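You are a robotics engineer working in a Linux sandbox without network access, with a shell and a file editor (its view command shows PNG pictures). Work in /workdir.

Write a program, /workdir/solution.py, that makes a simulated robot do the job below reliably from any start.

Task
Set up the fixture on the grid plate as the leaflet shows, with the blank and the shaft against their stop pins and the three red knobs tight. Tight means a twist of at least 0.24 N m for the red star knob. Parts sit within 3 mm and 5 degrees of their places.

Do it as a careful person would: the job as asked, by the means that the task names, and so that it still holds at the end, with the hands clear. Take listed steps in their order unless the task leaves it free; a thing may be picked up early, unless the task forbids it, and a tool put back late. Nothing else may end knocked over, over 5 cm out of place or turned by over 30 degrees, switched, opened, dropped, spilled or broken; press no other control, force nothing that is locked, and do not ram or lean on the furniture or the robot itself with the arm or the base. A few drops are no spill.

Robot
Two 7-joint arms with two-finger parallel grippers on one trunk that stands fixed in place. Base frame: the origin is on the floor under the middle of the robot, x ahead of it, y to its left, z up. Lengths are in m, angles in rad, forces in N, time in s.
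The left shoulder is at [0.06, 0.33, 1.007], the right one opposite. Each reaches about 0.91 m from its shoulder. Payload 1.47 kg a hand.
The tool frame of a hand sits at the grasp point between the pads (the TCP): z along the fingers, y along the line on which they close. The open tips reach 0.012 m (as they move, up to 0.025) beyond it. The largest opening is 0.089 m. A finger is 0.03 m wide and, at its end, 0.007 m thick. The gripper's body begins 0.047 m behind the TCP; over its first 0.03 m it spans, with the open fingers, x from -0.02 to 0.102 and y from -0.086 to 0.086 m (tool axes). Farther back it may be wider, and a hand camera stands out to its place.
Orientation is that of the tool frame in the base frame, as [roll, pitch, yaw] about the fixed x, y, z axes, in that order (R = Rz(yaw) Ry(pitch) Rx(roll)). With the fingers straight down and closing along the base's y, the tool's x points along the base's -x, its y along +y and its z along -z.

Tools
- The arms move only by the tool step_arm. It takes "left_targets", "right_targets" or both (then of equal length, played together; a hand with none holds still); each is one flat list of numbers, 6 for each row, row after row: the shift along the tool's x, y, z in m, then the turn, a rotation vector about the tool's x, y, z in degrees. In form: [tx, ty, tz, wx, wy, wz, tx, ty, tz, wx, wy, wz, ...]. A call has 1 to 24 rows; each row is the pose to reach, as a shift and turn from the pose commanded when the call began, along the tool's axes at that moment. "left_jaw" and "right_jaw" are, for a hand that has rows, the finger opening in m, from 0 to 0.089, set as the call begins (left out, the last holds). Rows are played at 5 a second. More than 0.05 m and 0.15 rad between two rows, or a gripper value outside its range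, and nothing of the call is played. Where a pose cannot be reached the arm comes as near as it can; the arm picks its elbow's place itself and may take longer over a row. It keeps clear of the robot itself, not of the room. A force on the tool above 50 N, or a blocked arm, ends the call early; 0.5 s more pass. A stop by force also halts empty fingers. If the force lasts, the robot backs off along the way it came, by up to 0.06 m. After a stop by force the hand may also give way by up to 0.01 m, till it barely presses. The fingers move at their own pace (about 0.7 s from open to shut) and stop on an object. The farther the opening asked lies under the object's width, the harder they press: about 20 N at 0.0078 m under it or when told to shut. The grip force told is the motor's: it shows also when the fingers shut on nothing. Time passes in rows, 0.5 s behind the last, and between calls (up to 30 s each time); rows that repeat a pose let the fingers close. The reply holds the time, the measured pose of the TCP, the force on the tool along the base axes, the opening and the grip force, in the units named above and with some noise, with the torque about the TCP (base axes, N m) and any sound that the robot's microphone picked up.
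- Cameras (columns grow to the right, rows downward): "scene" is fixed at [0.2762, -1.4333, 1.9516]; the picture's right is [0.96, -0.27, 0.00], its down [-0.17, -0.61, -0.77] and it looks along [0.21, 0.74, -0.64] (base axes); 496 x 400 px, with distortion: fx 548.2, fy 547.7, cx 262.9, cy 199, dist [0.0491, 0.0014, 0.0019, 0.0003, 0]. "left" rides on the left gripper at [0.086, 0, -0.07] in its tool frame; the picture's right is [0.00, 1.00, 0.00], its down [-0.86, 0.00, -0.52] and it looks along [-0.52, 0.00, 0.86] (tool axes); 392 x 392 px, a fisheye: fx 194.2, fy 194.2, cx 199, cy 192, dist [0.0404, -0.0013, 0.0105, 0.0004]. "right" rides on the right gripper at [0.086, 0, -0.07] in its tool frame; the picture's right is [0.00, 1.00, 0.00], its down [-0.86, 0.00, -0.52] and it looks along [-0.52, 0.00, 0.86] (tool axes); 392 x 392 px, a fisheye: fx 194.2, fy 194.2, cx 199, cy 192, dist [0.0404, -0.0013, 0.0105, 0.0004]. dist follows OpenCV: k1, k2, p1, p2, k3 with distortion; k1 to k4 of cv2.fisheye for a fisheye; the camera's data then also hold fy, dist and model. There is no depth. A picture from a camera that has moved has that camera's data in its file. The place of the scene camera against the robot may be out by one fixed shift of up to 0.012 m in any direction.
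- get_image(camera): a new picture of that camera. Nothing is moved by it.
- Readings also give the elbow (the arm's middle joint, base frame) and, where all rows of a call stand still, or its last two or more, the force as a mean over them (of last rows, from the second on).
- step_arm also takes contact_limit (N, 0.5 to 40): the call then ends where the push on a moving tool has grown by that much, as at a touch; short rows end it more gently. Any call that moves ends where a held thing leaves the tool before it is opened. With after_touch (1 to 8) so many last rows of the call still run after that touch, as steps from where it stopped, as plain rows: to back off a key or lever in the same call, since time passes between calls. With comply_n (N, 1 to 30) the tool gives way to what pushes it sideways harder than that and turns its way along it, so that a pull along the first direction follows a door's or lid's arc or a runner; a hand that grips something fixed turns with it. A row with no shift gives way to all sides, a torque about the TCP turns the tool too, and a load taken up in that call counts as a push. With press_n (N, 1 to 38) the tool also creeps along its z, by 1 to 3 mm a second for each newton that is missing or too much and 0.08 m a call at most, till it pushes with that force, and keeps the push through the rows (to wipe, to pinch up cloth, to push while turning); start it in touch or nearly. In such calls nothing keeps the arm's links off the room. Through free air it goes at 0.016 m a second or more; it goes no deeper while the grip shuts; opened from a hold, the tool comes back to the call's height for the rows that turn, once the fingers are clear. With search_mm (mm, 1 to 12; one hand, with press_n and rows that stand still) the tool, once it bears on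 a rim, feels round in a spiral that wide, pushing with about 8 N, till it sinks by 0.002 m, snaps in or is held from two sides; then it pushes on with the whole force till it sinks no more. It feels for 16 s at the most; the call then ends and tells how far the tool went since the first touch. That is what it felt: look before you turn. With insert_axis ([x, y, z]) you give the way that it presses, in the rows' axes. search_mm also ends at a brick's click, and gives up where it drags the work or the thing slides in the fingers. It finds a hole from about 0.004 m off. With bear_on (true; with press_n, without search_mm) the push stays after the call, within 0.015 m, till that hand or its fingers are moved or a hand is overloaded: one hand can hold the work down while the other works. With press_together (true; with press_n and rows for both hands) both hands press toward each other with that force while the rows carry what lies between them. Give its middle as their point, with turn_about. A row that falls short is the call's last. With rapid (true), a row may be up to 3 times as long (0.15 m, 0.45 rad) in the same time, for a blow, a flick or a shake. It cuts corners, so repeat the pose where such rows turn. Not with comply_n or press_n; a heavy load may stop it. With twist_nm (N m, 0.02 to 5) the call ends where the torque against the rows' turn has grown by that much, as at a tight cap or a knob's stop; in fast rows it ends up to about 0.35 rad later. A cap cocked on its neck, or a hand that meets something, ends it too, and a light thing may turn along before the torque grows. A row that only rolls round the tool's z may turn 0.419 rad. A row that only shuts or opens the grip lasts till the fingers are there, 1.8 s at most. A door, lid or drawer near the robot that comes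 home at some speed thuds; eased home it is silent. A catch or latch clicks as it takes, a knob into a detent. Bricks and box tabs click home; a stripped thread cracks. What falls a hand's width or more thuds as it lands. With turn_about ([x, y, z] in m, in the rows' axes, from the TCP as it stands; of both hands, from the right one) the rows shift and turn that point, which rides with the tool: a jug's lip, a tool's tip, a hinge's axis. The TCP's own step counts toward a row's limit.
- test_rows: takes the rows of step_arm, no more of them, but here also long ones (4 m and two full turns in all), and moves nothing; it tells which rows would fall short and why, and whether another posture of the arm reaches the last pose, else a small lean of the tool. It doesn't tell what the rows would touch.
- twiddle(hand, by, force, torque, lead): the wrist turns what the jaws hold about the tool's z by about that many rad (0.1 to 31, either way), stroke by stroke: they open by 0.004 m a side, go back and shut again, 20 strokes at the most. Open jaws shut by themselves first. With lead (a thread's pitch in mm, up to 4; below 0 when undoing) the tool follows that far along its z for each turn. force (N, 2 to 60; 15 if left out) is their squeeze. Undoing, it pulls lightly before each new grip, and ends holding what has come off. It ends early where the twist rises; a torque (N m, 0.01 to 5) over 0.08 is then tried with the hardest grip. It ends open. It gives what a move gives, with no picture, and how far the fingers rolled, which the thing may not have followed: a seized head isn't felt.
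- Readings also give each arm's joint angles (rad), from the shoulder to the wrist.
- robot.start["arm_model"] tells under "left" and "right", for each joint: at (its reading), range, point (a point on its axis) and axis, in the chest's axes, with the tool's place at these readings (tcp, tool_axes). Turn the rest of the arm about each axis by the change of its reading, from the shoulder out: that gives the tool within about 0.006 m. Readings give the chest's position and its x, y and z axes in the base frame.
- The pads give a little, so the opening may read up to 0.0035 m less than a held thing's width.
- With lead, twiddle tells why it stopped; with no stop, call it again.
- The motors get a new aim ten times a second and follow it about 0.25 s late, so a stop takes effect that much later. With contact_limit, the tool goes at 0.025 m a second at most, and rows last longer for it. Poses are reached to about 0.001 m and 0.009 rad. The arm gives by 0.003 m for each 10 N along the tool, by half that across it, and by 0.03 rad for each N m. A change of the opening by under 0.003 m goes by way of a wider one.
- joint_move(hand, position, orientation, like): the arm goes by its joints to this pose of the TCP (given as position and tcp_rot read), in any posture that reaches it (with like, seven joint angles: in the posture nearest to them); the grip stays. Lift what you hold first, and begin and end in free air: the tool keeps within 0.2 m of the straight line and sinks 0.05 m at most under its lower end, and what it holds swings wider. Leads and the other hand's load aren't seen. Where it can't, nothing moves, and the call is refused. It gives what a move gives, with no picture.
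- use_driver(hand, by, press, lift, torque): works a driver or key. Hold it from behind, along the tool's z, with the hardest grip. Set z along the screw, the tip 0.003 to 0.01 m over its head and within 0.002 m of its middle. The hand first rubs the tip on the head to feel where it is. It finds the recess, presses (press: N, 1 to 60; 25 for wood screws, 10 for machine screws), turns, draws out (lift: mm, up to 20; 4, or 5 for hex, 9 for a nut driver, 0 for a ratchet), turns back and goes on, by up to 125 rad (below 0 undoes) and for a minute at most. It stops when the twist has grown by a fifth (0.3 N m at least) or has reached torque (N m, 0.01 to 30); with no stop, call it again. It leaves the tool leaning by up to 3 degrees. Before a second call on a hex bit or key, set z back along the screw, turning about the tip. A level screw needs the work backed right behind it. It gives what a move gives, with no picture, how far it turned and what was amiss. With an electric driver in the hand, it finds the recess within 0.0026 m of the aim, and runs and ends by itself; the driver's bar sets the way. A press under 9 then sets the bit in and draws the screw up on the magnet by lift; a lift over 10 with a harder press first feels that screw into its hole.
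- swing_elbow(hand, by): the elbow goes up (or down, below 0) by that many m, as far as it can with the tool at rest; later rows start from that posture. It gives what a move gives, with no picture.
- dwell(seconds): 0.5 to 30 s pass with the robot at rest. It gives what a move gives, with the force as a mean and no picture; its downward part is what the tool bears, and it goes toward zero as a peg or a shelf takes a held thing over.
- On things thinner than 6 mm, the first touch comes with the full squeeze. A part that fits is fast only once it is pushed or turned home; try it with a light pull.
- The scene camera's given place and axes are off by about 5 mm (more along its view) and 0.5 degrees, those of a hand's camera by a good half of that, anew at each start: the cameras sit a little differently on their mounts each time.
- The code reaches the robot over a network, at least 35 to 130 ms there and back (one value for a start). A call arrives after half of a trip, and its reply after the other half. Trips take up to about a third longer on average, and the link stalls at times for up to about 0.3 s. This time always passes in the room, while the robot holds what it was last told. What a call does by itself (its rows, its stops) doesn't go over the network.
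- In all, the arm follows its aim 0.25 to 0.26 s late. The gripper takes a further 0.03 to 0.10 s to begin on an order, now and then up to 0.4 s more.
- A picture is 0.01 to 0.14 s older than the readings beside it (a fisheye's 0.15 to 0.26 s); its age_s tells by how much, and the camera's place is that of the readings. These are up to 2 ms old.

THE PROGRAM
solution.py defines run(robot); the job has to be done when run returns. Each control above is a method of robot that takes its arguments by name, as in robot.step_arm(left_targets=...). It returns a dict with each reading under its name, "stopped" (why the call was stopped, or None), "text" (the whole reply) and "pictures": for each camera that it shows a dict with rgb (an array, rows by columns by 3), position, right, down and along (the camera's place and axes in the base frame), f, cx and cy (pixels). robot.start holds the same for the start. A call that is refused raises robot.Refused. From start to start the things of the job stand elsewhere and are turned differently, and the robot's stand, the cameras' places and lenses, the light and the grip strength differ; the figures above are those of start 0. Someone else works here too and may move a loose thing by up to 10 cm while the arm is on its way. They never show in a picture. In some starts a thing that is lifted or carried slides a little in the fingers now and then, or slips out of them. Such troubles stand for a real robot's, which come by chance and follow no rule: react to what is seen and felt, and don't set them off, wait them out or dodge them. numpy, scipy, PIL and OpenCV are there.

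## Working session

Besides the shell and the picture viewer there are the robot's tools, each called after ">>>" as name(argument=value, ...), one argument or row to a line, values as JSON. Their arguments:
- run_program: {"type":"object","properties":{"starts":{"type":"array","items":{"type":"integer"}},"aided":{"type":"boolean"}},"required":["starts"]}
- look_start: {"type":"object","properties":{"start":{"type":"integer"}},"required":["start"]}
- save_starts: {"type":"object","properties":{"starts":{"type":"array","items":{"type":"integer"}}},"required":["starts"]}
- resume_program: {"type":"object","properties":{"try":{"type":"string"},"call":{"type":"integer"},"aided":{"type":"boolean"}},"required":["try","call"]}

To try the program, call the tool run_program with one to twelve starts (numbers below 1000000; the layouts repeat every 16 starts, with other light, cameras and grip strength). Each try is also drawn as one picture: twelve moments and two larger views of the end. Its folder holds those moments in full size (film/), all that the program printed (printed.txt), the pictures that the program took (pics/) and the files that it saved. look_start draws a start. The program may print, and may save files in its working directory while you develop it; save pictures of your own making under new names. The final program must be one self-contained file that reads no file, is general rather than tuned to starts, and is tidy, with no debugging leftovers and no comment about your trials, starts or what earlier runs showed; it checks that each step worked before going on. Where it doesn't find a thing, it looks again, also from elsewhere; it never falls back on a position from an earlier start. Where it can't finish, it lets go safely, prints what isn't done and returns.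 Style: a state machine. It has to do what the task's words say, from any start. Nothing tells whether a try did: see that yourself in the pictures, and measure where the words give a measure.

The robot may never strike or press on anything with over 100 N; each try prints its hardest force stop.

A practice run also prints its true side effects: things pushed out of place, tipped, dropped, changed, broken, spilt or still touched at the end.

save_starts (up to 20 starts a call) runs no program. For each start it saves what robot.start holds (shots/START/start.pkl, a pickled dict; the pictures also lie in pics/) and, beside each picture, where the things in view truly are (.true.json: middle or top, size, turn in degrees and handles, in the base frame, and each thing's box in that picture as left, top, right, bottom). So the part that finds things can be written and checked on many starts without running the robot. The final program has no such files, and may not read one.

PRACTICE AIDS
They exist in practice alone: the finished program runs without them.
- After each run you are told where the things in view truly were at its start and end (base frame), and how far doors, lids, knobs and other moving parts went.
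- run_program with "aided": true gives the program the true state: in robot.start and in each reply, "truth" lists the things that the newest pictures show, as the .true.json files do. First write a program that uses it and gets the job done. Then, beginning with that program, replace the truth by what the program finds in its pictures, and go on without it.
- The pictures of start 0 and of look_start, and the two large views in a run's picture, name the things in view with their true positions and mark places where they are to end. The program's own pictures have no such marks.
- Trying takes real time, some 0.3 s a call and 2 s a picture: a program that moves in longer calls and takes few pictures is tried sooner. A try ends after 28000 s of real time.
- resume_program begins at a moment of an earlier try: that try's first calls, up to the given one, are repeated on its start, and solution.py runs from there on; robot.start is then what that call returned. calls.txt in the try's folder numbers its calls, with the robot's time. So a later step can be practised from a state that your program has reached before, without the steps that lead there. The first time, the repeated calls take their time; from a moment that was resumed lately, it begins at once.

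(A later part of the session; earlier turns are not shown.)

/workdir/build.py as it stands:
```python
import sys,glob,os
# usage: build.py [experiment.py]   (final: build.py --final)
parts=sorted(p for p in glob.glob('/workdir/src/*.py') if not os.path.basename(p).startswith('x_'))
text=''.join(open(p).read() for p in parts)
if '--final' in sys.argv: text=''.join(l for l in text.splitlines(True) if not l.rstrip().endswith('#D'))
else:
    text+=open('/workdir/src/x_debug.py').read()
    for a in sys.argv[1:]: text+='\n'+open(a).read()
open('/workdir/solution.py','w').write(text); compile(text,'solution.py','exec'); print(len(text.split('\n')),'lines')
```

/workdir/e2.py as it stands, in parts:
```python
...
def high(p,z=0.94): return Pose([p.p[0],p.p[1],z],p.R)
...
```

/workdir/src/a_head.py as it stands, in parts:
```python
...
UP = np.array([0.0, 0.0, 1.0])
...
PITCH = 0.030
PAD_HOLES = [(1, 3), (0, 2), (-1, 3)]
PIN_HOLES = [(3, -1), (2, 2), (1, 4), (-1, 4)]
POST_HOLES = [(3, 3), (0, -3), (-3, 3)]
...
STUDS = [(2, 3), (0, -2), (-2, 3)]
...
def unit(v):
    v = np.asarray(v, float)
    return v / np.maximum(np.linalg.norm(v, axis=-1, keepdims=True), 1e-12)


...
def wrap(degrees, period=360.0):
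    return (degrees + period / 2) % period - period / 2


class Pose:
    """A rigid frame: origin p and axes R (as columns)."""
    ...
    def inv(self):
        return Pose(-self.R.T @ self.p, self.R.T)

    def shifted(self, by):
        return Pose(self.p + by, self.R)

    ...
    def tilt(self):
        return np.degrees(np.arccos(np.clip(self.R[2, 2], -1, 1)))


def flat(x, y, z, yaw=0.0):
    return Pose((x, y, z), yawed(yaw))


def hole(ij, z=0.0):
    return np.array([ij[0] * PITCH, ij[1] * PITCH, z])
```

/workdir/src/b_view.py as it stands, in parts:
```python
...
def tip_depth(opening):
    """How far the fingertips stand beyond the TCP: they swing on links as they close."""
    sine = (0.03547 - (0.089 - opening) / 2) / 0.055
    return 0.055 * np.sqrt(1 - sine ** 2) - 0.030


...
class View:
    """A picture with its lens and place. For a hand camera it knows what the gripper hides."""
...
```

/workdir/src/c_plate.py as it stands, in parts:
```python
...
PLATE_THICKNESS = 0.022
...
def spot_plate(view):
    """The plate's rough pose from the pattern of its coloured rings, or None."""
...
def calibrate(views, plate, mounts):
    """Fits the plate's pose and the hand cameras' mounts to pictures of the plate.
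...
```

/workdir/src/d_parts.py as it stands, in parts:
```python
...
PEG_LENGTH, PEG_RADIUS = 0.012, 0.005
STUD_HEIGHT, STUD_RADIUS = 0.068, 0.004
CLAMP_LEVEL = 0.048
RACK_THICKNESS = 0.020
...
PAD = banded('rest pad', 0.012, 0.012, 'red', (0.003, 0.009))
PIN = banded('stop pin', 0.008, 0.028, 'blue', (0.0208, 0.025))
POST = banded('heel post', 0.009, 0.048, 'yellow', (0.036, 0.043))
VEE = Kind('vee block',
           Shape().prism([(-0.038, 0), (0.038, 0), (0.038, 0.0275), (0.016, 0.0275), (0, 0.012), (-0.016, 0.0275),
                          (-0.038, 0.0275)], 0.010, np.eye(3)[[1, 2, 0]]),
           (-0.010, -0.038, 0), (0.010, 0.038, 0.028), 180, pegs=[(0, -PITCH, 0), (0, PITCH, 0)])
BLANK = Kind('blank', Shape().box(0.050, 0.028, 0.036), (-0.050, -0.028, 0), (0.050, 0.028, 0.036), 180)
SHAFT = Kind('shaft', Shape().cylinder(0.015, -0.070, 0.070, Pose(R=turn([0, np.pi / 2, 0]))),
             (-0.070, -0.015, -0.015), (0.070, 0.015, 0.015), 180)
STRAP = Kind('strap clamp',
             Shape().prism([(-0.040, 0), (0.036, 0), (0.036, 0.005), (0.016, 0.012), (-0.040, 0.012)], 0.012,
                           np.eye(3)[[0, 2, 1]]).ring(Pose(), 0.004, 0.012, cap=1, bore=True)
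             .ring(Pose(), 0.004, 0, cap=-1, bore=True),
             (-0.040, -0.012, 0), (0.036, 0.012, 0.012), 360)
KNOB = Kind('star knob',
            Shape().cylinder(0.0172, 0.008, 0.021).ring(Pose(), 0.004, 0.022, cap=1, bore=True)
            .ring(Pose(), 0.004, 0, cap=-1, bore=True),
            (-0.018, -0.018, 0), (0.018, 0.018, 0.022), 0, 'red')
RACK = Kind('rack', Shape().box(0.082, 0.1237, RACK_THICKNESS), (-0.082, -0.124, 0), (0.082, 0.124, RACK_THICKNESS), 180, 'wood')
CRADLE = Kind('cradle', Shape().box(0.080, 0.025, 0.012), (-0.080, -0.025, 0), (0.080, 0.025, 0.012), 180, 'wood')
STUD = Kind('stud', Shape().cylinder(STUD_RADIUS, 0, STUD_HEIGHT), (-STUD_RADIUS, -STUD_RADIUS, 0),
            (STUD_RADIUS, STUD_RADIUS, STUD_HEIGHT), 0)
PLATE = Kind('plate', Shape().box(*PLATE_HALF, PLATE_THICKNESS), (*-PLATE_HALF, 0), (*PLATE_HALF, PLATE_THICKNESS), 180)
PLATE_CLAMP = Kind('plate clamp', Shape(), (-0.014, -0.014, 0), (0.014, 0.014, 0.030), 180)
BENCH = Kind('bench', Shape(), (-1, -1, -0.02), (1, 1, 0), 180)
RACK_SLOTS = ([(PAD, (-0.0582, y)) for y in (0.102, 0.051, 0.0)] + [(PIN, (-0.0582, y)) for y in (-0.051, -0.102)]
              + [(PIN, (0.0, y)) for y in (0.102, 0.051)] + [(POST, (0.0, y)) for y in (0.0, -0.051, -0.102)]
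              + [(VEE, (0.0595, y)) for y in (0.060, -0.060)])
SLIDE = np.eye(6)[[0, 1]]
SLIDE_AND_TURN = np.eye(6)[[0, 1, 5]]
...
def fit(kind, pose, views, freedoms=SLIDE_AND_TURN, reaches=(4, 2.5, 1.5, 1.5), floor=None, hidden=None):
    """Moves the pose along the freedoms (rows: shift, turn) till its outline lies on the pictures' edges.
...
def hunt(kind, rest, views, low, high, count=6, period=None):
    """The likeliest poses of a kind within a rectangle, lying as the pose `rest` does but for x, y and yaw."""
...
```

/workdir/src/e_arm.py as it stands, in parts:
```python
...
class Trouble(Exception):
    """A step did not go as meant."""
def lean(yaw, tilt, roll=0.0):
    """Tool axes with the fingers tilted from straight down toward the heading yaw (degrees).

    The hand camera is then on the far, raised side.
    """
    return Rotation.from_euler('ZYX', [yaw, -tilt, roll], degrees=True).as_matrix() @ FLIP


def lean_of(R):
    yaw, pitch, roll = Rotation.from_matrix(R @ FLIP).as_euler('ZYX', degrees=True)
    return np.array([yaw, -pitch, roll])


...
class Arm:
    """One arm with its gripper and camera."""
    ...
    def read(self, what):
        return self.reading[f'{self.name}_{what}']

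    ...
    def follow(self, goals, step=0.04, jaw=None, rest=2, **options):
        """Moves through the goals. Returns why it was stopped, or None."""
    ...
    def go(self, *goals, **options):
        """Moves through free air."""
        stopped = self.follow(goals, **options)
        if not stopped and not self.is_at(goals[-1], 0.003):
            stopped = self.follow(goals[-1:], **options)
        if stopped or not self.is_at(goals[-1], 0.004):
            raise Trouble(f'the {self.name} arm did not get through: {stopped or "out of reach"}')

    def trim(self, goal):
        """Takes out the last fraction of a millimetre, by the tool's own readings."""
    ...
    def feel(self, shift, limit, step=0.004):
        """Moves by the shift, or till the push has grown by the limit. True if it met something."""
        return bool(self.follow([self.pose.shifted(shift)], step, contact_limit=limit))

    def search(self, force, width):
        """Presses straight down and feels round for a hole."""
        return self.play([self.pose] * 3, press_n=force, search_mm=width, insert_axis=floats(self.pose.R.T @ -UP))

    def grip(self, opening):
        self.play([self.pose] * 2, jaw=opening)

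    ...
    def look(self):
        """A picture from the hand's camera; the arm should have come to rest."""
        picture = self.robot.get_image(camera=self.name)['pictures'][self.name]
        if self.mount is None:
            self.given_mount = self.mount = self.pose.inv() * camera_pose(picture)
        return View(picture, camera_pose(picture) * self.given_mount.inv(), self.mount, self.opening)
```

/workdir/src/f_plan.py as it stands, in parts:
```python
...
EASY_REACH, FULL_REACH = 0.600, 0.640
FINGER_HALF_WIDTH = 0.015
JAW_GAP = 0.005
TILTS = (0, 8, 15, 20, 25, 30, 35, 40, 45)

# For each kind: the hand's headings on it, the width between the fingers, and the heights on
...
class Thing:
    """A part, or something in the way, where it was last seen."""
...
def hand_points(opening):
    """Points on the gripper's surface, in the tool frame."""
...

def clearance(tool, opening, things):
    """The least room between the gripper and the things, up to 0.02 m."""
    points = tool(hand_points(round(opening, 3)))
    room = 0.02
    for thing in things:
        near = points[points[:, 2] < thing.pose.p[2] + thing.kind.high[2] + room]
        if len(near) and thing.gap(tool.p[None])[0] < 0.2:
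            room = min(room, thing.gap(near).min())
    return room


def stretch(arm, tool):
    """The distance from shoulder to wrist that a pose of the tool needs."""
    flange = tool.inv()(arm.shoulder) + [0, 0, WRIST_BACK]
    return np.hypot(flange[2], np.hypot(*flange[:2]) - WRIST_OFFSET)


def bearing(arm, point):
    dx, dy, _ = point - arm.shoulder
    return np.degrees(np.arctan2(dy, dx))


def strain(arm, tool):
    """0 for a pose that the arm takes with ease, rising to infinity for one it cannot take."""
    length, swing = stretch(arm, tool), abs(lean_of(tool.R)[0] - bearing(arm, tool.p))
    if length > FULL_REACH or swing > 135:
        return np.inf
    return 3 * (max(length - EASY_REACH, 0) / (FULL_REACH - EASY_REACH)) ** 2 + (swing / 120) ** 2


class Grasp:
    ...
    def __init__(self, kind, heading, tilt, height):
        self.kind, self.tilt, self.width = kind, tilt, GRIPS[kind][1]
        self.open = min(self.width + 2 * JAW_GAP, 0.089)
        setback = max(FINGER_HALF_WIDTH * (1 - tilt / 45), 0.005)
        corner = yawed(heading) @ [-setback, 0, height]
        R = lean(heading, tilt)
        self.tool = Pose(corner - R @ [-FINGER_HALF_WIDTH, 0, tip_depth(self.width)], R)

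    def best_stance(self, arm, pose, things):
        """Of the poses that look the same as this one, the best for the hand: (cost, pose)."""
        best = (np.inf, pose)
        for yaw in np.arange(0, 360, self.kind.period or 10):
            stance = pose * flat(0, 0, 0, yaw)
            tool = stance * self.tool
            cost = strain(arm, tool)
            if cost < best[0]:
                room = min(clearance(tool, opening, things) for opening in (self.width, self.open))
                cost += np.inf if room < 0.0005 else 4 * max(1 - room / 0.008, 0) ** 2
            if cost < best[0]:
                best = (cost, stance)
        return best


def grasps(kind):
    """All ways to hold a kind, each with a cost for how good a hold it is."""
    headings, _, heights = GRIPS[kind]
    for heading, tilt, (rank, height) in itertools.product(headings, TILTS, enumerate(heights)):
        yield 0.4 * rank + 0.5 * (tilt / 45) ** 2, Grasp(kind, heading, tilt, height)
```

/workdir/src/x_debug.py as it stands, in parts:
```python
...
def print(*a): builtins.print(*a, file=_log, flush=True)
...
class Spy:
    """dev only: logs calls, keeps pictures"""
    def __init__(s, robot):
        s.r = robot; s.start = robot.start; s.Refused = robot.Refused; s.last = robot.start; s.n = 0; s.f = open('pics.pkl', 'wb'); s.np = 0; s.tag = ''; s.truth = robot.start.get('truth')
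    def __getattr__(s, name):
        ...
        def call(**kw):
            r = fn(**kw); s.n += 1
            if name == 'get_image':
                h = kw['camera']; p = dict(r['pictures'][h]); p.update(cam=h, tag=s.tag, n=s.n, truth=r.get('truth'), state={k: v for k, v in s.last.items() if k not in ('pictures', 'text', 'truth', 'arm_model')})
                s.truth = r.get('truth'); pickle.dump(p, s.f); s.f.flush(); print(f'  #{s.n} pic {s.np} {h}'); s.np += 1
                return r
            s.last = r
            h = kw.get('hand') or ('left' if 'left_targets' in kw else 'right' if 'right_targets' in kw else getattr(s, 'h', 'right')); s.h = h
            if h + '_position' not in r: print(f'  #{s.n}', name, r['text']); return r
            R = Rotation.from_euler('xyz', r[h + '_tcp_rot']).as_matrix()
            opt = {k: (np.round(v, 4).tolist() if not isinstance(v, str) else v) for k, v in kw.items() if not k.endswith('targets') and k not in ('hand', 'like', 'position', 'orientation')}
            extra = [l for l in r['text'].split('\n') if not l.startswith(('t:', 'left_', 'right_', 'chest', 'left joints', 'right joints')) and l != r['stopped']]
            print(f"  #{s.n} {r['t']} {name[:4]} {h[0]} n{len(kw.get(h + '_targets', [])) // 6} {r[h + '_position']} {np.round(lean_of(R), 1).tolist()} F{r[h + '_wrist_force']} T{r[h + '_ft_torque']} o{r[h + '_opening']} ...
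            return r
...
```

```bash
cd /workdir && cat >> src/f_plan.py <<'E'


def within_reach(arm, tool):
    """The pose, drawn back toward the shoulder as far as the arm needs."""
    back = unit((arm.shoulder - tool.p) * [1, 1, 0])
    while stretch(arm, tool) > FULL_REACH - 0.012:
        tool = tool.shifted(0.004 * back)
    return tool


class Move:
    """A plan to bring a thing to a place: the arm, the grasp, and the part's pose at both ends."""

    def __init__(self, arm, grasp, thing, start, end):
        self.arm, self.grasp, self.thing, self.start, self.end = arm, grasp, thing, start, end


def plan_move(arms, sources, place, around_source, around_place):
    """The best way to bring one of the things to the place: (cost, Move or None)."""
    best = (np.inf, None)
    for arm, (cost, grasp) in itertools.product(arms, grasps(sources[0].kind)):
        if cost >= best[0]:
            continue
        place_cost, end = grasp.best_stance(arm, place, around_place)
        for thing in sources:
            if cost + place_cost < best[0]:
                pick_cost, start = grasp.best_stance(arm, thing.pose, [t for t in around_source if t is not thing])
                if cost + place_cost + pick_cost < best[0]:
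                    best = (cost + place_cost + pick_cost, Move(arm, grasp, thing, start, end))
    return best
E
python3 - <<'E'
p='/workdir/src/f_plan.py'; s=open(p).read()
s=s.replace("""    length, swing = stretch(arm, tool), abs(lean_of(tool.R)[0] - bearing(arm, tool.p))
""","""    length = max(stretch(arm, tool), stretch(arm, tool.shifted(HOVER * UP)))
    swing = abs(lean_of(tool.R)[0] - bearing(arm, tool.p))
""").replace("JAW_GAP = 0.005\n","JAW_GAP = 0.005\nHOVER = 0.050\n")
open(p,'w').write(s)
E
cat > src/g_job.py <<'E'


# ---------------------------------------------------------------- the job

class Step:
    """One line of the leaflet: a kind of part and its place in the plate's frame."""

    def __init__(self, kind, place):
        self.kind, self.place, self.thing = kind, place, None


SHAFT_LEVEL = 0.0332
SHAFT_OFFSET = 0.005
STEPS = ([(PAD, Pose(hole(ij))) for ij in PAD_HOLES] + [(PIN, Pose(hole(ij))) for ij in PIN_HOLES]
         + [(POST, Pose(hole(ij))) for ij in POST_HOLES] + [(VEE, Pose(hole((i, -1)))) for i in (1, -1)]
         + [(SHAFT, flat(0.012, -PITCH, SHAFT_LEVEL)), (BLANK, flat(0.002, 0.084, PAD.high[2]))]
         + [(STRAP, flat(*hole(ij, CLAMP_LEVEL), yaw)) for ij, yaw in zip(STUDS, (180, 90, 0))]
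         + [(KNOB, Pose(hole(ij, CLAMP_LEVEL + STRAP.high[2]))) for ij in STUDS])
CRUISE = 0.165

# Where the hands look from: offset from the plate's middle, heading and tilt.
PLATE_LOOKS = {'right': [((-0.04, -0.02, 0.16), 20, 30), ((-0.06, 0.0, 0.14), -40, 10),
                         ((-0.06, -0.02, 0.14), 80, 10), ((-0.02, -0.02, 0.14), 20, 45)],
               'left': [((-0.04, 0.05, 0.16), -25, 30), ((-0.07, 0.07, 0.14), 30, 15),
                        ((-0.07, 0.07, 0.14), -85, 15), ((-0.02, 0.05, 0.14), -25, 45)]}
BENCH_LOOKS = {'right': [((-0.20, -0.26, 0.15), 0, 28), ((-0.18, -0.40, 0.15), 0, 28),
                         ((0.02, -0.36, 0.15), -10, 30), ((0.0, -0.24, 0.15), 10, 30)],
               'left': [((-0.08, 0.34, 0.16), 0, 28), ((-0.16, 0.30, 0.13), 0, 30)]}


class Job:
    """The state machine. Each state is a method that returns the next one."""

    def __init__(self, robot):
        self.robot = robot
        self.arms = {name: Arm(robot, name) for name in ('right', 'left')}
        self.steps = [Step(*step) for step in STEPS]
        self.stock, self.furniture = [], []
        self.plate = self.bench = self.rack = self.step = self.move = self.held = None
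        self.busy = None

    def run(self):
        state = self.unfold
        while state:
            print('==', state.__name__, self.step and self.step.kind.name)  #D
            self.robot.tag = f'{state.__name__} {self.step and self.step.kind.name}'  #D
            try:
                state = state()
            except Trouble as trouble:
                print('TROUBLE', trouble)
                state = None

    # ---- getting about

    def travel(self, arm, goal, **options):
        """Takes a hand to the goal by way of a height that clears everything, the other hand parked."""
        if self.busy not in (None, arm):
            self.travel(self.busy, self.busy.home)
        self.busy = arm
        level = self.plate.p[2] + CRUISE
        tops = [within_reach(arm, pose.shifted((level - pose.p[2]) * UP)) for pose in (arm.pose, goal) if pose.p[2] < level - 0.03]
        arm.go(*tops, goal, rest=3, **options)

    def look_from(self, arm, offset, heading, tilt):
        self.travel(arm, Pose(self.plate.p + offset, lean(heading, tilt)), jaw=0.089)
        return arm.look()

    def things(self):
        return self.furniture + self.stock + [step.thing for step in self.steps if step.thing]

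    def place(self, step):
        return self.plate * step.place

    # ---- states

    def unfold(self):
        for arm in self.arms.values():
            arm.unfold(arm.home)
        return self.find_plate

    def find_plate(self):
        self.plate = spot_plate(View(self.robot.start['pictures']['scene']))
        views = {name: [self.look_from(arm, *look) for look in PLATE_LOOKS[name]] for name, arm in self.arms.items()}
        self.plate, mounts, misfit = calibrate(views, spot_plate(views['right'][0]), {n: a.mount for n, a in self.arms.items()})
        print('plate', self.plate.p, self.plate.yaw, misfit)  #D
        for name, mount in mounts.items():
            self.arms[name].mount = mount
        self.bench = self.plate.p[2] - PLATE_THICKNESS
        self.furniture = [Thing(BENCH, flat(*self.plate.p[:2], self.bench)), Thing(PLATE, self.plate.shifted(-PLATE_THICKNESS * UP))]
        self.furniture += [Thing(PLATE_CLAMP, self.plate * flat(0, side * 0.160, -PLATE_THICKNESS)) for side in (-1, 1)]
        self.furniture += [Thing(STUD, self.plate * Pose(hole(ij))) for ij in STUDS]
        return self.choose

    def choose(self):
        self.step = next((step for step in self.steps if not step.thing), None)
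        if self.step is None:
            return self.finish
        if not any(thing.kind is self.step.kind for thing in self.stock):
            return self.search_rack if self.step.kind.pegs else self.search_bench
        return self.plan

    def search_rack(self):
        views = [self.look_from(self.arms['left'], *look) for look in BENCH_LOOKS['left']]
        rack = hunt(RACK, flat(0, 0, self.bench), views, (0.45, 0.05), (0.90, 0.55), count=1)[0][0]
        rack, support = fit(RACK, rack, views)
        self.rack = flat(*rack.p, wrap(rack.yaw, 180))
        self.furniture.append(Thing(RACK, self.rack))
        self.stock += [Thing(kind, self.rack * flat(*xy, RACK_THICKNESS)) for kind, xy in RACK_SLOTS]
        return self.choose

    def search_bench(self):
        views = [self.look_from(self.arms['right'], *look) for look in BENCH_LOOKS['right']]
        found = []
        for kind, level in ((BLANK, 0), (SHAFT, 0.023), (KNOB, 0), (STRAP, 0)):
            wanted = sum(step.kind is kind and not step.thing for step in self.steps)
            for pose, score in hunt(kind, flat(0, 0, self.bench + level), views, (0.48, -0.70), (1.0, self.plate.p[1] - 0.16), wanted):
                pose, support = fit(kind, pose, views, SLIDE_AND_TURN if kind.period else SLIDE)
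                print('found', kind.name, pose.p, pose.yaw, score, support)  #D
                found.append(Thing(kind, pose))
        self.stock = [thing for thing in self.stock if thing.kind.pegs] + found
        return self.choose

    def plan(self):
        kind, place = self.step.kind, self.place(self.step)
        if kind is SHAFT:
            place = place.shifted(self.plate.R @ [-0.004, SHAFT_OFFSET, SHAFT_OFFSET])
        sources = [thing for thing in self.stock if thing.kind is kind]
        cost, self.move = plan_move(self.arms.values(), sources, place, self.things(), self.things())
        self.relay = False
        if cost > 4.0:
            for other in self.steps:
                if other.kind is kind and other is not self.step and not other.thing and kind.pegs:
                    first, move = plan_move(self.arms.values(), sources, self.place(other), self.things(), self.things())
                    second, _ = plan_move(self.arms.values(), [Thing(kind, self.place(other))], place, self.things(), self.things())
                    if first + second + 1.5 < cost:
                        cost, self.move, self.relay = first + second + 1.5, move, True
        if self.move is None:
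            raise Trouble(f'no way to bring a {kind.name} to its place')
        m = self.move  #D
        print('plan', cost, m.arm.name, m.grasp.tilt, m.start.p, m.start.yaw, m.end.p, m.end.yaw, self.relay)  #D
        return self.approach

    def approach(self):
        move, arm, kind = self.move, self.move.arm, self.step.kind
        self.travel(arm, (move.start * move.grasp.tool).shifted(HOVER * UP), jaw=min(move.grasp.open + 0.02, 0.089))
        pose, support = fit(kind, move.start, [arm.look()], SLIDE_AND_TURN if kind.period else SLIDE, floor=move.start.p[2] if kind.pegs else None)
        print('refit', (pose.p - move.start.p) * 1000, pose.yaw - move.start.yaw, support)  #D
        if support < 0.4:
            raise Trouble('not there')
        if not kind.pegs:
            move.start = pose
        return self.pick

    def pick(self):
        move, arm = self.move, self.move.arm
        tool = move.start * move.grasp.tool
        arm.go(tool.shifted(0.035 * UP), jaw=move.grasp.open)
        if arm.follow([tool], step=0.01, contact_limit=5):
            raise Trouble('the fingers met something on the way down')
        arm.trim(tool)
        arm.grip(0)
        print('width', arm.opening, (arm.pose.p - tool.p) * 1000)  #D
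        if abs(arm.opening - move.grasp.width) > 0.004:
            raise Trouble('not gripped')
        self.held = arm.pose.inv() * move.start
        self.held = (move.grasp.tool.inv()).shifted((self.held.p - move.grasp.tool.inv().p) * [1, 0, 1])
        self.stock.remove(move.thing)
        arm.go(arm.pose.shifted(0.02 * UP), step=0.008, rest=0)
        return self.carry

    def carry(self):
        move, arm, kind = self.move, self.move.arm, self.step.kind
        self.travel(arm, (move.end * self.held.inv()).shifted((0.045 if kind in (BLANK, SHAFT) else 0.03) * UP))
        view = arm.look()
        pose = view.tool * self.held
        ahead, across = unit(view.tool.R[:, 0] * [1, 1, 0]), view.tool.R[:, 1]
        for freedoms in ([[*ahead, 0, 0, 0]], [[*ahead, 0, 0, 0], [*UP, 0, 0, 0], [0, 0, 0, *across]]):  #D
            seen, support = fit(kind, pose, [view], np.array(freedoms))  #D
            print('in hand', np.round([(seen.p - pose.p) @ ahead * 1000, (seen.p - pose.p)[2] * 1000, seen.tilt, support], 2), arm.opening)  #D
        if abs(arm.opening - move.grasp.width) > 0.004:
            raise Trouble('lost')
        return {BLANK: self.lay_blank, SHAFT: self.lay_shaft, STRAP: self.slip_on, KNOB: self.screw_on}.get(kind, self.insert)

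    def sink(self, tool, entry):
        """Lowers the held part into or over its mate, which it meets `entry` above the tool's last pose."""
        arm = self.move.arm
        above = tool.shifted((entry + 0.002) * UP)
        arm.go(above)
        arm.trim(above)
        arm.feel(-(entry + 0.004) * UP, 7)
        print('sink', (arm.pose.p - tool.p) * 1000)  #D
        if arm.pose.p[2] - tool.p[2] > 0.003:
            arm.search(10, 4)
            print('searched', (arm.pose.p - tool.p) * 1000)  #D
        if arm.pose.p[2] - tool.p[2] > 0.003:
            raise Trouble('not in')

    def insert(self):
        self.sink(self.move.end * self.held.inv(), PEG_LENGTH)
        return self.release

    def slip_on(self):
        self.sink(self.move.end * self.held.inv(), STUD_HEIGHT - CLAMP_LEVEL)
        return self.release

    def lay_blank(self):
        arm, tool = self.move.arm, self.move.end * self.held.inv()
        x, y, _ = self.plate.R.T
        above = tool.shifted(0.002 * UP - 0.0015 * x - 0.003 * y)
        arm.go(above.shifted(0.025 * UP))
        arm.trim(above.shifted(0.025 * UP))
        print('down', arm.feel(-0.025 * UP, 5), (arm.pose.p - tool.p) * 1000)  #D
        print('y', arm.feel(0.006 * y, 4, 0.001), (arm.pose.p - tool.p) * 1000)  #D
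        print('x', arm.feel(0.005 * x, 4, 0.001), (arm.pose.p - tool.p) * 1000)  #D
        print('z', arm.feel(-0.006 * UP, 8, 0.001), (arm.pose.p - tool.p) * 1000)  #D
        return self.release

    def lay_shaft(self):
        arm, tool = self.move.arm, self.move.end * self.held.inv()
        arm.trim(tool.shifted(0.045 * UP))
        print('down', arm.feel(-0.048 * UP, 4), (arm.pose.p - tool.p) * 1000)  #D
        arm.grip(0.034)
        arm.go(arm.pose.shifted(0.06 * UP), step=0.005)
        arm.look()
        R = lean(self.plate.yaw, 25)
        end = self.place(self.step)([-0.070, 0, 0])
        touch = Pose(end - R @ [FINGER_HALF_WIDTH, 0, tip_depth(0)], R)
        start = touch.shifted(-0.012 * self.plate.R[:, 0])
        arm.go(start.shifted(0.06 * UP), jaw=0)
        print('behind', arm.feel(-0.06 * UP, 4, 0.01))  #D
        print('push', arm.feel(0.018 * self.plate.R[:, 0], 8, 0.001), (arm.pose.p - touch.p) * 1000)  #D
        arm.go(start, start.shifted(0.06 * UP))
        return self.check

    def screw_on(self):
        arm, tool = self.move.arm, self.move.end * self.held.inv()
        above = tool.shifted(0.011 * UP)
        arm.go(above)
        arm.trim(above)
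        print('down', arm.feel(-0.012 * UP, 4, 0.001), (arm.pose.p - tool.p) * 1000)  #D
        return None

    def release(self):
        arm = self.move.arm
        arm.grip(self.move.grasp.open)
        arm.go(arm.pose.shifted(HOVER * UP), step=0.02, rest=3)
        return self.check

    def check(self):
        kind, place = self.step.kind, self.move.end if self.relay else self.place(self.step)
        pose, support = fit(kind, place, [self.move.arm.look()], SLIDE_AND_TURN if kind.period else SLIDE, floor=self.plate.p[2])
        print('placed', (pose.p - place.p) * 1000, pose.yaw - place.yaw, support)  #D
        if self.relay:
            self.stock.append(Thing(kind, place))
        else:
            self.step.thing = Thing(kind, place)
        return self.choose

    def finish(self):
        self.travel(self.busy, self.busy.home)


def run(robot):
    Job(robot).run()
E
cat >> src/x_debug.py <<'E'
_run = run
def run(robot):
    try: _run(Spy(robot))
    except Exception:
        import traceback; print(traceback.format_exc()); builtins.print(traceback.format_exc()[-600:])
E
sed -i "s/opt or '', r\['stopped'\] or '', extra or '')/opt or '', (r['stopped'] or '').replace('stopped in row','STOP').replace('the force on the tool changed by as much as was asked; the commanded pose now lies on the row\\\\'s line, as far along as the tool got','touch').replace(' (right hand)','').replace(' (left hand)',''), extra or '')/" src/x_debug.py && grep -c STOP src/x_debug.py; python3 build.py
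```

```text
1
1110 lines
```

>>> run_program(
  starts=[0],
)

```text
start 0: the program ran to its end; ended at 482 s after 277 calls; force stops 0; side effects: none; picture: runs/010_start0/film.png
truly, at the start (base frame, m): red-banded rest pad middle [0.566, 0.334, 0.76], turned -94.0 degrees; red-banded rest pad middle [0.563, 0.283, 0.76], turned -94.0 degrees; red-banded rest pad middle [0.559, 0.232, 0.76], turned -94.0 degrees; blue-banded stop pin middle [0.556, 0.181, 0.768], turned -94.0 degrees; blue-banded stop pin middle [0.553, 0.13, 0.768], turned -94.0 degrees; blue-banded stop pin middle [0.624, 0.33, 0.768], turned -94.0 degrees; blue-banded stop pin middle [0.621, 0.279, 0.768], turned -94.0 degrees; yellow-banded heel post middle [0.617, 0.228, 0.778], turned -94.0 degrees; yellow-banded heel post middle [0.614, 0.177, 0.778], turned -94.0 degrees; yellow-banded heel post middle [0.611, 0.126, 0.778], turned -94.0 degrees; black vee block middle [0.681, 0.284, 0.768], turned -94.0 degrees; black vee block middle [0.673, 0.164, 0.768], turned -94.0 degrees; square aluminium blank middle [0.86, -0.346, 0.758], turned -105.0 degrees; turned aluminium shaft middle [0.815, -0.484, 0.763], turned -65.0 degrees; steel strap clamp middle [0.59, -0.328, 0.746], turned -96.0 degrees; steel strap clamp middle [0.558, -0.233, 0.746], turned -72.0 degrees
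truly, at the end (base frame, m): red-banded rest pad middle [0.69, 0.01, 0.762], turned -111.0 degrees; red-banded rest pad middle [0.75, 0.01, 0.762], turned -111.0 degrees; red-banded rest pad middle [0.72, -0.02, 0.762], turned -110.0 degrees; blue-banded stop pin middle [0.81, -0.11, 0.77], turned -120.0 degrees; blue-banded stop pin middle [0.78, -0.02, 0.77], turned -70.0 degrees; blue-banded stop pin middle [0.69, 0.04, 0.77], turned -160.0 degrees; blue-banded stop pin middle [0.75, 0.04, 0.77], turned -130.0 degrees; yellow-banded heel post middle [0.63, 0.01, 0.78], turned -100.0 degrees; yellow-banded heel post middle [0.81, 0.01, 0.78], turned -80.0 degrees; yellow-banded heel post middle [0.72, -0.17, 0.78], turned -49.0 degrees; black vee block middle [0.75, -0.11, 0.77], turned -90.0 degrees; black vee block middle [0.69, -0.11, 0.77], turned -90.0 degrees; square aluminium blank middle [0.86, -0.346, 0.758], turned -105.0 degrees; turned aluminium shaft middle [0.815, -0.484, 0.763], turned -65.0 degrees; steel strap clamp middle [0.59, -0.328, 0.746], turned -96.0 degrees; steel strap clamp middle [0.558, -0.233, 0.746], turned -72.0 degrees
```

```bash
cd /workdir; grep -v '^  #' runs/010_start0/log.txt | grep -v '^== \(choose\|appro\|pick\|carry\|insert\|release\|check\)' | cut -c1-200
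```

```text
== unfold None
== find_plate None
plate [ 0.7199 -0.0804  0.7621] -0.09202261494494816 0.1506159229968964
== search_rack rest pad
== plan rest pad
plan 4.630592217911218 left 20 [0.5623 0.282  0.7601] -3.849385698895788 [0.7501 0.0095 0.7621] -20.09202261494494 False
refit [0.4118 0.0161 0.    ] 0.0 0.8297096
width 0.0239 [ 0.2596 -0.1151  0.5655]
in hand [0.88 0.   0.26 0.58] 0.0239
in hand [-5.85 -8.76 15.41  0.67] 0.0239
sink [0.0317 0.4557 0.2952]
placed [ 0.5133 -0.1747  0.    ] 0.0 0.7307692
== plan rest pad
plan 4.5995649220505435 left 20 [0.5589 0.2311 0.7601] -13.849385698895789 [ 0.72   -0.0204  0.7621] -30.09202261494498 False
refit [ 0.3512 -0.2547  0.    ] 0.0 0.72914845
width 0.0236 [ 0.4094 -0.4057  0.3655]
in hand [0.72 0.   0.27 0.65] 0.0236
in hand [-5.45 -8.35 12.89  0.7 ] 0.0236
sink [0.4695 0.3147 9.6838]
searched [-0.4305  0.8147 -0.2162]
placed [ 0.5525 -0.6009  0.    ] 0.0 0.7210523
== plan rest pad
plan 4.5206385655890315 left 8 [0.5657 0.3329 0.7601] -3.849385698895788 [0.6901 0.0096 0.7621] -20.09202261494494 False
refit [ 0.1027 -0.2956  0.    ] 0.0 0.8236889
width 0.0242 [-0.0737  0.1217 -0.1521]
in hand [1.12 0.   0.28 0.43] 0.0242
in hand [4.9  4.45 2.83 0.55] 0.0242
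sink [ 0.467  -0.1049  9.995 ]
searched [-0.533   0.2951 -0.105 ]
placed [ 0.2984 -0.4947  0.    ] 0.0 0.59615386
== plan stop pin
plan 0.6206517947945464 right 25 [0.5554 0.1803 0.7601] 46.15061430110422 [ 0.8099 -0.1106  0.7621] 19.90797738505505 False
refit [ 0.565  -0.1802  0.    ] 0.0 0.9689022
width 0.016 [-0.0304  0.0605 -0.5755]
in hand [-0.2   0.    0.18  0.59] 0.016
in hand [-0.25 -2.46  3.11  0.62] 0.016
sink [-0.2127  0.1645  0.1879]
placed [-0.2681 -0.2472  0.    ] 0.0 0.8333333
== plan stop pin
plan 1.058401294016741 right 45 [0.552  0.1294 0.7601] 46.15061430110422 [ 0.78   -0.0205  0.7621] 69.90797738505505 False
refit [0.3621 0.8357 0.    ] 0.0 0.5793461
width 0.0158 [-0.566   0.5254 -0.6648]
in hand [-0.02  0.    0.17  0.77] 0.0158
in hand [-0.34 -6.09  2.49  0.87] 0.0158
sink [ 0.1479  0.0958 -0.0981]
placed [-0.8147  0.069   0.    ] 0.0 0.875
== plan stop pin
plan 0.5354691704687022 left 20 [0.6204 0.2781 0.7601] -3.849385698895788 [0.7501 0.0395 0.7621] -40.092022614944966 False
refit [ 0.3286 -0.8389  0.    ] 0.0 0.71910375
width 0.0161 [ 0.015  -0.2095  0.2991]
in hand [0.15 0.   0.37 0.5 ] 0.0161
in hand [2.13 4.79 0.8  0.58] 0.0161
sink [ 0.1734 -0.0398  0.0062]
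placed [-0.1323 -0.1879  0.    ] 0.0 0.8888889
== plan stop pin
plan 0.6000313786412721 left 15 [0.6238 0.329  0.7601] -3.849385698895788 [0.6901 0.0396 0.7621] -70.09202261494492 False
refit [ 0.3693 -0.6715  0.    ] 0.0 0.8888889
width 0.0161 [ 0.0869 -0.1403  0.0916]
in hand [0.87 0.   0.3  0.6 ] 0.0161
in hand [ 0.83 -0.32  0.66  0.62] 0.0161
sink [-0.007   0.2515  0.0941]
placed [0.3001 0.5807 0.    ] 0.0 0.8575544
== plan heel post
plan 1.018391650916055 left 40 [0.6135 0.1764 0.7601] -13.849385698895789 [0.8101 0.0094 0.7621] -0.09202261494494816 False
refit [ 0.3284 -0.2009  0.    ] 0.0 1.0
width 0.0177 [-0.2157 -0.0456 -0.5802]
in hand [0.83 0.   0.32 0.62] 0.0177
in hand [6.15 3.08 6.53 0.52] 0.0177
sink [-0.0858  0.7722 -0.2593]
placed [ 0.5257 -0.1535  0.    ] 0.0 1.0
== plan heel post
plan 0.40072077727830024 right 15 [0.6101 0.1255 0.7601] 36.150614301104206 [ 0.7198 -0.1704  0.7621] 79.90797738505506 False
refit [0.182  0.0263 0.    ] 0.0 0.9117647
width 0.018 [1.0077 0.1012 0.6823]
in hand [-0.92  0.    0.29  0.47] 0.018
in hand [-3.15 -6.68  3.27  0.81] 0.018
sink [ 0.7269 -0.478   0.0006]
placed [ 0.3261 -0.047   0.    ] 0.0 0.82857144
== plan heel post
plan 0.006732707980340277 left 0 [0.6169 0.2272 0.7601] -13.849385698895789 [0.6301 0.0097 0.7621] -20.09202261494494 False
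refit [ 0.5271 -0.2065  0.    ] 0.0 0.6995916
width 0.0179 [ 0.26    0.2624 -0.6873]
in hand [-0.58  0.    0.09  0.4 ] 0.0179
in hand [-1.85 -2.37  4.06  0.52] 0.0179
sink [-0.032   0.3641  0.1006]
placed [ 0.7157 -0.7496  0.    ] 0.0 0.6666667
== plan vee block
plan 4.813413981095695 left 35 [0.6803 0.2831 0.7601] -3.849385698895788 [ 0.6899 -0.1104  0.7621] -0.09202261494494816 True
refit [ 0.9202 -0.0431  0.    ] 0.26104533447682865 0.7777108
width 0.0759 [ 0.3821  0.3364 -0.1133]
in hand [1.08 0.   0.33 0.69] 0.0759
in hand [ 0.61 -2.1   0.36  0.74] 0.0759
sink [ 0.5981 -0.1079 11.3002]
searched [-0.4019  0.1921 -0.3998]
placed [ 0.601  -0.5406  0.    ] -0.24055087933246327 0.69272786
== plan vee block
plan 2.4575880852409444 right 8 [ 0.6899 -0.1104  0.7621] -0.09202261494494816 [ 0.7499 -0.1105  0.7621] -0.09202261494494816 False
refit [-0.2819 -0.2128  0.    ] 0.12742498514715905 0.73047674
width 0.0761 [-0.0507  0.2956 -0.4638]
in hand [-1.1   0.    0.12  0.6 ] 0.0761
in hand [-1.41 -0.62  0.49  0.6 ] 0.0761
sink [0.0485 0.4921 0.3032]
placed [-0.0759  0.2612  0.    ] -0.05008564668433814 0.7396861
== plan vee block
plan 0.8648731229380412 left 35 [0.6723 0.1634 0.7601] -3.849385698895788 [ 0.6899 -0.1104  0.7621] -0.09202261494494816 False
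refit [1.0823 0.1618 0.    ] 0.4497445538681162 0.8375731
width 0.076 [-0.5618  0.5657 -0.1133]
in hand [0.97 0.   0.07 0.64] 0.076
in hand [ 0.47 -3.03  0.08  0.68] 0.076
sink [ 0.2533  0.1906 10.4041]
searched [-0.6467  0.3906 -0.1959]
placed [0.587  0.0012 0.    ] -0.27345518366976707 0.75484824
== search_bench shaft
found blank [ 0.8595 -0.3463  0.7401] 165.2536930292965 0.9447737336158752 0.80930513
found shaft [ 0.8143 -0.4854  0.7631] 24.97584710203771 0.7075042128562927 0.7732428
found star knob [ 0.5898 -0.4363  0.7401] 0.0 0.8877495527267456 0.9056604
found star knob [ 0.661  -0.4519  0.7401] 0.0 0.8722435235977173 0.90677965
found star knob [ 0.6113 -0.5353  0.7401] 0.0 0.8718879222869873 0.9569892
found strap clamp [ 0.6641 -0.3286  0.7401] 114.04362636303564 0.6767535209655762 0.82673997
found strap clamp [ 0.5905 -0.3268  0.7401] 83.93037637132245 0.6612638831138611 0.85673153
found strap clamp [ 0.5879 -0.3511  0.7401] -95.94814373878008 0.47686880826950073 0.5101055
== plan shaft
TROUBLE no way to bring a shaft to its place
```

```bash
cd /workdir && tail -4 runs/010_start0/calls.txt | cut -c1-150; python3 - <<'E'
p='/workdir/src/f_plan.py'; s=open(p).read()
s=s.replace('''def clearance(tool, opening, things):
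    """The least room between the gripper and the things, up to 0.02 m."""
    points = tool(hand_points(round(opening, 3)))
    room = 0.02
    for thing in things:
        near = points[points[:, 2] < thing.pose.p[2] + thing.kind.high[2] + room]
        if len(near) and thing.gap(tool.p[None])[0] < 0.2:
            room = min(room, thing.gap(near).min())
    return room
''','''def crowding(tool, opening, things):
    """0 where the gripper has ample room, rising to infinity where it would touch one of the things."""
    points = tool(hand_points(round(opening, 3)))
    room = AMPLE_ROOM
    for thing in things:
        near = points[points[:, 2] < thing.pose.p[2] + thing.kind.high[2] + room]
        if len(near) and thing.gap(tool.p[None])[0] < 0.2:
            gap = thing.gap(near).min()
            room = min(room, gap * 5 if thing.kind in FLOORS else gap)
    return np.inf if room < 0.0005 else 4 * (1 - room / AMPLE_ROOM) ** 2
''')
s=s.replace("HOVER = 0.050\n","HOVER = 0.050\nAMPLE_ROOM = 0.008\nFLOORS = (BENCH, PLATE, RACK, CRADLE)\n")
s=s.replace("""                room = min(clearance(tool, opening, things) for opening in (self.width, self.open))
                cost += np.inf if room < 0.0005 else 4 * max(1 - room / 0.008, 0) ** 2
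""","""                cost += max(crowding(tool, width, things) for width in (self.width, opening))
""").replace("def best_stance(self, arm, pose, things):","def best_stance(self, arm, pose, opening, things):")
s=s.replace("        self.open = min(self.width + 2 * JAW_GAP, 0.089)\n","        self.open = min(self.width + 2 * JAW_GAP, 0.089)\n        self.loose = self.width + JAW_GAP\n")
s=s.replace("grasp.best_stance(arm, place, around_place)","grasp.best_stance(arm, place, grasp.loose, around_place)").replace("grasp.best_stance(arm, thing.pose, [","grasp.best_stance(arm, thing.pose, grasp.open, [")
open(p,'w').write(s)
p='/workdir/src/g_job.py'; s=open(p).read()
s=s.replace("arm.grip(self.move.grasp.open)\n        arm.go(arm.pose.shifted(HOVER * UP), step=0.02, rest=3)","arm.grip(self.move.grasp.loose)\n        arm.go(arm.pose.shifted(HOVER * UP), step=0.02, rest=3)")
s=s.replace("self.plate.p[1] - 0.16)","self.plate.p[1] - 0.14)").replace("SHAFT_OFFSET = 0.005","SHAFT_OFFSET = 0.0055")
open(p,'w').write(s)
E
cat > r1.py <<'E'
def run(robot):
    robot=Spy(robot)
    try:
        r=robot.dwell(seconds=0.5)
        robot.start=dict(r); robot.start['arm_model']={h:{'point':[[0.06,s*0.33,0]]} for h,s in (('left',1),('right',-1))}
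        robot.start['pictures']=robot.get_image(camera='scene')['pictures']
        job=Job(robot); orig=job.find_plate
        def find_plate():
            nxt=orig()
            for st in job.steps[:SKIP]: st.thing=Thing(st.kind,job.place(st))
            return nxt
        job.find_plate=find_plate
        job.run()
    except Exception:
        import traceback; print(traceback.format_exc()); builtins.print(traceback.format_exc()[-600:])
E
echo 'SKIP=12' > r0.py; python3 build.py r1.py r0.py
```

```text
274 480.2 s step_arm
275 480.2 s get_image
276 482.4 s step_arm
277 482.4 s get_image
1131 lines
```

>>> resume_program(
  try="010_start0",
  call=276,
)

```text
start 0: the program ran to its end; ended at 483 s after 1 calls; force stops 0; side effects: none; picture: runs/011_start0/film.png
truly, at the start (base frame, m): red-banded rest pad middle [0.566, 0.334, 0.76], turned -94.0 degrees; red-banded rest pad middle [0.563, 0.283, 0.76], turned -94.0 degrees; red-banded rest pad middle [0.559, 0.232, 0.76], turned -94.0 degrees; blue-banded stop pin middle [0.556, 0.181, 0.768], turned -94.0 degrees; blue-banded stop pin middle [0.553, 0.13, 0.768], turned -94.0 degrees; blue-banded stop pin middle [0.624, 0.33, 0.768], turned -94.0 degrees; blue-banded stop pin middle [0.621, 0.279, 0.768], turned -94.0 degrees; yellow-banded heel post middle [0.617, 0.228, 0.778], turned -94.0 degrees; yellow-banded heel post middle [0.614, 0.177, 0.778], turned -94.0 degrees; yellow-banded heel post middle [0.611, 0.126, 0.778], turned -94.0 degrees; black vee block middle [0.681, 0.284, 0.768], turned -94.0 degrees; black vee block middle [0.673, 0.164, 0.768], turned -94.0 degrees; square aluminium blank middle [0.86, -0.346, 0.758], turned -105.0 degrees; turned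 aluminium shaft middle [0.815, -0.484, 0.763], turned -65.0 degrees; steel strap clamp middle [0.59, -0.328, 0.746], turned -96.0 degrees; steel strap clamp middle [0.558, -0.233, 0.746], turned -72.0 degrees
truly, at the end (base frame, m): red-banded rest pad middle [0.69, 0.01, 0.762], turned -111.0 degrees; red-banded rest pad middle [0.75, 0.01, 0.762], turned -111.0 degrees; red-banded rest pad middle [0.72, -0.02, 0.762], turned -110.0 degrees; blue-banded stop pin middle [0.81, -0.11, 0.77], turned -120.0 degrees; blue-banded stop pin middle [0.78, -0.02, 0.77], turned -70.0 degrees; blue-banded stop pin middle [0.69, 0.04, 0.77], turned -160.0 degrees; blue-banded stop pin middle [0.75, 0.04, 0.77], turned -130.0 degrees; yellow-banded heel post middle [0.63, 0.01, 0.78], turned -100.0 degrees; yellow-banded heel post middle [0.81, 0.01, 0.78], turned -80.0 degrees; yellow-banded heel post middle [0.72, -0.17, 0.78], turned -49.0 degrees; black vee block middle [0.75, -0.11, 0.77], turned -90.0 degrees; black vee block middle [0.69, -0.11, 0.77], turned -90.0 degrees; square aluminium blank middle [0.86, -0.346, 0.758], turned -105.0 degrees; turned aluminium shaft middle [0.815, -0.484, 0.763], turned -65.0 degrees; steel strap clamp middle [0.59, -0.328, 0.746], turned -96.0 degrees; steel strap clamp middle [0.558, -0.233, 0.746], turned -72.0 degrees
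Traceback (most recent call last):
  File "solution.py", line 1117, in run
    r=robot.dwell(seconds=0.5)
  File "solution.py", line 1101, in call
    if h + '_position' not in r: print(f'  #{s.n}', name, r['text']); return r
       ~~^~~~~~~~~~~~~
TypeError: unsupported operand type(s) for +: 'function' and 'str'
```

```bash
cd /workdir; cat > lg <<'E'
#!/bin/bash
grep -v '^  #' /workdir/runs/$1*/log.txt | grep -v '^== \(choose\|appro\|pick\|carry\|insert\|release\|check\)' | cut -c1-200
E
chmod +x lg; ./lg 011
```

```text
Traceback (most recent call last):
  File "solution.py", line 1117, in run
    r=robot.dwell(seconds=0.5)
  File "solution.py", line 1101, in call
    if h + '_position' not in r: print(f'  #{s.n}', name, r['text']); return r
       ~~^~~~~~~~~~~~~
TypeError: unsupported operand type(s) for +: 'function' and 'str'
```

```bash
cd /workdir && sed -i "s/getattr(s, 'h', 'right'))/s.h)/; s/s.np = 0; s.tag = ''/s.np = 0; s.h = 'right'; s.tag = ''/" src/x_debug.py && python3 build.py r1.py r0.py
```

```text
1131 lines
```

>>> resume_program(
  try="010_start0",
  call=276,
)

```text
start 0: the program ran to its end; ended at 488 s after 4 calls; force stops 0; side effects: none; picture: runs/012_start0/film.png
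truly, at the start (base frame, m): red-banded rest pad middle [0.566, 0.334, 0.76], turned -94.0 degrees; red-banded rest pad middle [0.563, 0.283, 0.76], turned -94.0 degrees; red-banded rest pad middle [0.559, 0.232, 0.76], turned -94.0 degrees; blue-banded stop pin middle [0.556, 0.181, 0.768], turned -94.0 degrees; blue-banded stop pin middle [0.553, 0.13, 0.768], turned -94.0 degrees; blue-banded stop pin middle [0.624, 0.33, 0.768], turned -94.0 degrees; blue-banded stop pin middle [0.621, 0.279, 0.768], turned -94.0 degrees; yellow-banded heel post middle [0.617, 0.228, 0.778], turned -94.0 degrees; yellow-banded heel post middle [0.614, 0.177, 0.778], turned -94.0 degrees; yellow-banded heel post middle [0.611, 0.126, 0.778], turned -94.0 degrees; black vee block middle [0.681, 0.284, 0.768], turned -94.0 degrees; black vee block middle [0.673, 0.164, 0.768], turned -94.0 degrees; square aluminium blank middle [0.86, -0.346, 0.758], turned -105.0 degrees; turned aluminium shaft middle [0.815, -0.484, 0.763], turned -65.0 degrees; steel strap clamp middle [0.59, -0.328, 0.746], turned -96.0 degrees; steel strap clamp middle [0.558, -0.233, 0.746], turned -72.0 degrees
truly, at the end (base frame, m): red-banded rest pad middle [0.69, 0.01, 0.762], turned -111.0 degrees; red-banded rest pad middle [0.75, 0.01, 0.762], turned -111.0 degrees; red-banded rest pad middle [0.72, -0.02, 0.762], turned -110.0 degrees; blue-banded stop pin middle [0.81, -0.11, 0.77], turned -120.0 degrees; blue-banded stop pin middle [0.78, -0.02, 0.77], turned -70.0 degrees; blue-banded stop pin middle [0.69, 0.04, 0.77], turned -160.0 degrees; blue-banded stop pin middle [0.75, 0.04, 0.77], turned -130.0 degrees; yellow-banded heel post middle [0.63, 0.01, 0.78], turned -100.0 degrees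; yellow-banded heel post middle [0.81, 0.01, 0.78], turned -80.0 degrees; yellow-banded heel post middle [0.72, -0.17, 0.78], turned -49.0 degrees; black vee block middle [0.75, -0.11, 0.77], turned -90.0 degrees; black vee block middle [0.69, -0.11, 0.77], turned -90.0 degrees; square aluminium blank middle [0.86, -0.346, 0.758], turned -105.0 degrees; turned aluminium shaft middle [0.815, -0.484, 0.763], turned -65.0 degrees; steel strap clamp middle [0.59, -0.328, 0.746], turned -96.0 degrees; steel strap clamp middle [0.558, -0.233, 0.746], turned -72.0 degrees
py", line 1126, in run
    job.run()
    ~~~~~~~^^
  File "solution.py", line 864, in run
    state = state()
  File "solution.py", line 1122, in find_plate
    nxt=orig()
  File "solution.py", line 899, in find_plate
    views = {name: [self.look_from(arm, *look) for look in PLATE_LOOKS[name]] for name, arm in self.arms.items()}
                    ~~~~~~~~~~~~~~^^^^^^^^^^^^
  File "solution.py", line 881, in look_from
    self.travel(arm, Pose(self.plate.p + offset, lean(heading, tilt)), jaw=0.089)
                          ^^^^^^^^^^^^
AttributeError: 'NoneType' object has no attribute 'p'
```

```bash
cd /workdir; ./lg 012
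```

```text
== unfold None
== find_plate None
Traceback (most recent call last):
  File "solution.py", line 1126, in run
    job.run()
    ~~~~~~~^^
  File "solution.py", line 864, in run
    state = state()
  File "solution.py", line 1122, in find_plate
    nxt=orig()
  File "solution.py", line 899, in find_plate
    views = {name: [self.look_from(arm, *look) for look in PLATE_LOOKS[name]] for name, arm in self.arms.items()}
                    ~~~~~~~~~~~~~~^^^^^^^^^^^^
  File "solution.py", line 881, in look_from
    self.travel(arm, Pose(self.plate.p + offset, lean(heading, tilt)), jaw=0.089)
                          ^^^^^^^^^^^^
AttributeError: 'NoneType' object has no attribute 'p'
```

```bash
cd /workdir && sed -i "s/^        job=Job(robot); orig/        globals()['spot_plate']=lambda v: flat(0.72,-0.08,0.762)\n        job=Job(robot); orig/" r1.py && python3 build.py r1.py r0.py
```

```text
1132 lines
```

>>> resume_program(
  try="010_start0",
  call=276,
)

```text
start 0: the program ran to its end; ended at 750 s after 152 calls; force stops 0; side effects: star knob1 is still touched; picture: runs/013_start0/film.png
truly, at the start (base frame, m): red-banded rest pad middle [0.566, 0.334, 0.76], turned -94.0 degrees; red-banded rest pad middle [0.563, 0.283, 0.76], turned -94.0 degrees; red-banded rest pad middle [0.559, 0.232, 0.76], turned -94.0 degrees; blue-banded stop pin middle [0.556, 0.181, 0.768], turned -94.0 degrees; blue-banded stop pin middle [0.553, 0.13, 0.768], turned -94.0 degrees; blue-banded stop pin middle [0.624, 0.33, 0.768], turned -94.0 degrees; blue-banded stop pin middle [0.621, 0.279, 0.768], turned -94.0 degrees; yellow-banded heel post middle [0.617, 0.228, 0.778], turned -94.0 degrees; yellow-banded heel post middle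 [0.614, 0.177, 0.778], turned -94.0 degrees; yellow-banded heel post middle [0.611, 0.126, 0.778], turned -94.0 degrees; black vee block middle [0.681, 0.284, 0.768], turned -94.0 degrees; black vee block middle [0.673, 0.164, 0.768], turned -94.0 degrees; square aluminium blank middle [0.86, -0.346, 0.758], turned -105.0 degrees; turned aluminium shaft middle [0.815, -0.484, 0.763], turned -65.0 degrees; steel strap clamp middle [0.59, -0.328, 0.746], turned -96.0 degrees; steel strap clamp middle [0.558, -0.233, 0.746], turned -72.0 degrees
truly, at the end (base frame, m): red-banded rest pad middle [0.72, -0.02, 0.762], turned -110.0 degrees; blue-banded stop pin middle [0.811, -0.11, 0.771], turned -123.0 degrees; blue-banded stop pin middle [0.781, -0.02, 0.77], turned -71.0 degrees; blue-banded stop pin middle [0.69, 0.041, 0.77], turned -162.0 degrees; yellow-banded heel post middle [0.63, 0.01, 0.78], turned -100.0 degrees; yellow-banded heel post middle [0.81, 0.01, 0.78], turned -80.0 degrees; yellow-banded heel post middle [0.72, -0.17, 0.78], turned -49.0 degrees; black vee block middle [0.75, -0.11, 0.77], turned -90.0 degrees; black vee block middle [0.69, -0.11, 0.77], turned -90.0 degrees; square aluminium blank middle [0.723, 0.005, 0.792], turned -90.0 degrees; turned aluminium shaft middle [0.734, -0.11, 0.795], turned -90.0 degrees; steel strap clamp middle [0.72, -0.143, 0.816], turned -90.0 degrees; steel strap clamp middle [0.782, 0.01, 0.816], turned 0.0 degrees; steel strap clamp middle [0.658, 0.009, 0.816], turned -180.0 degrees; red star knob middle [0.591, -0.436, 0.751], turned -82.0 degrees; red star knob middle [0.78, 0.01, 0.841], turned -78.0 degrees
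```

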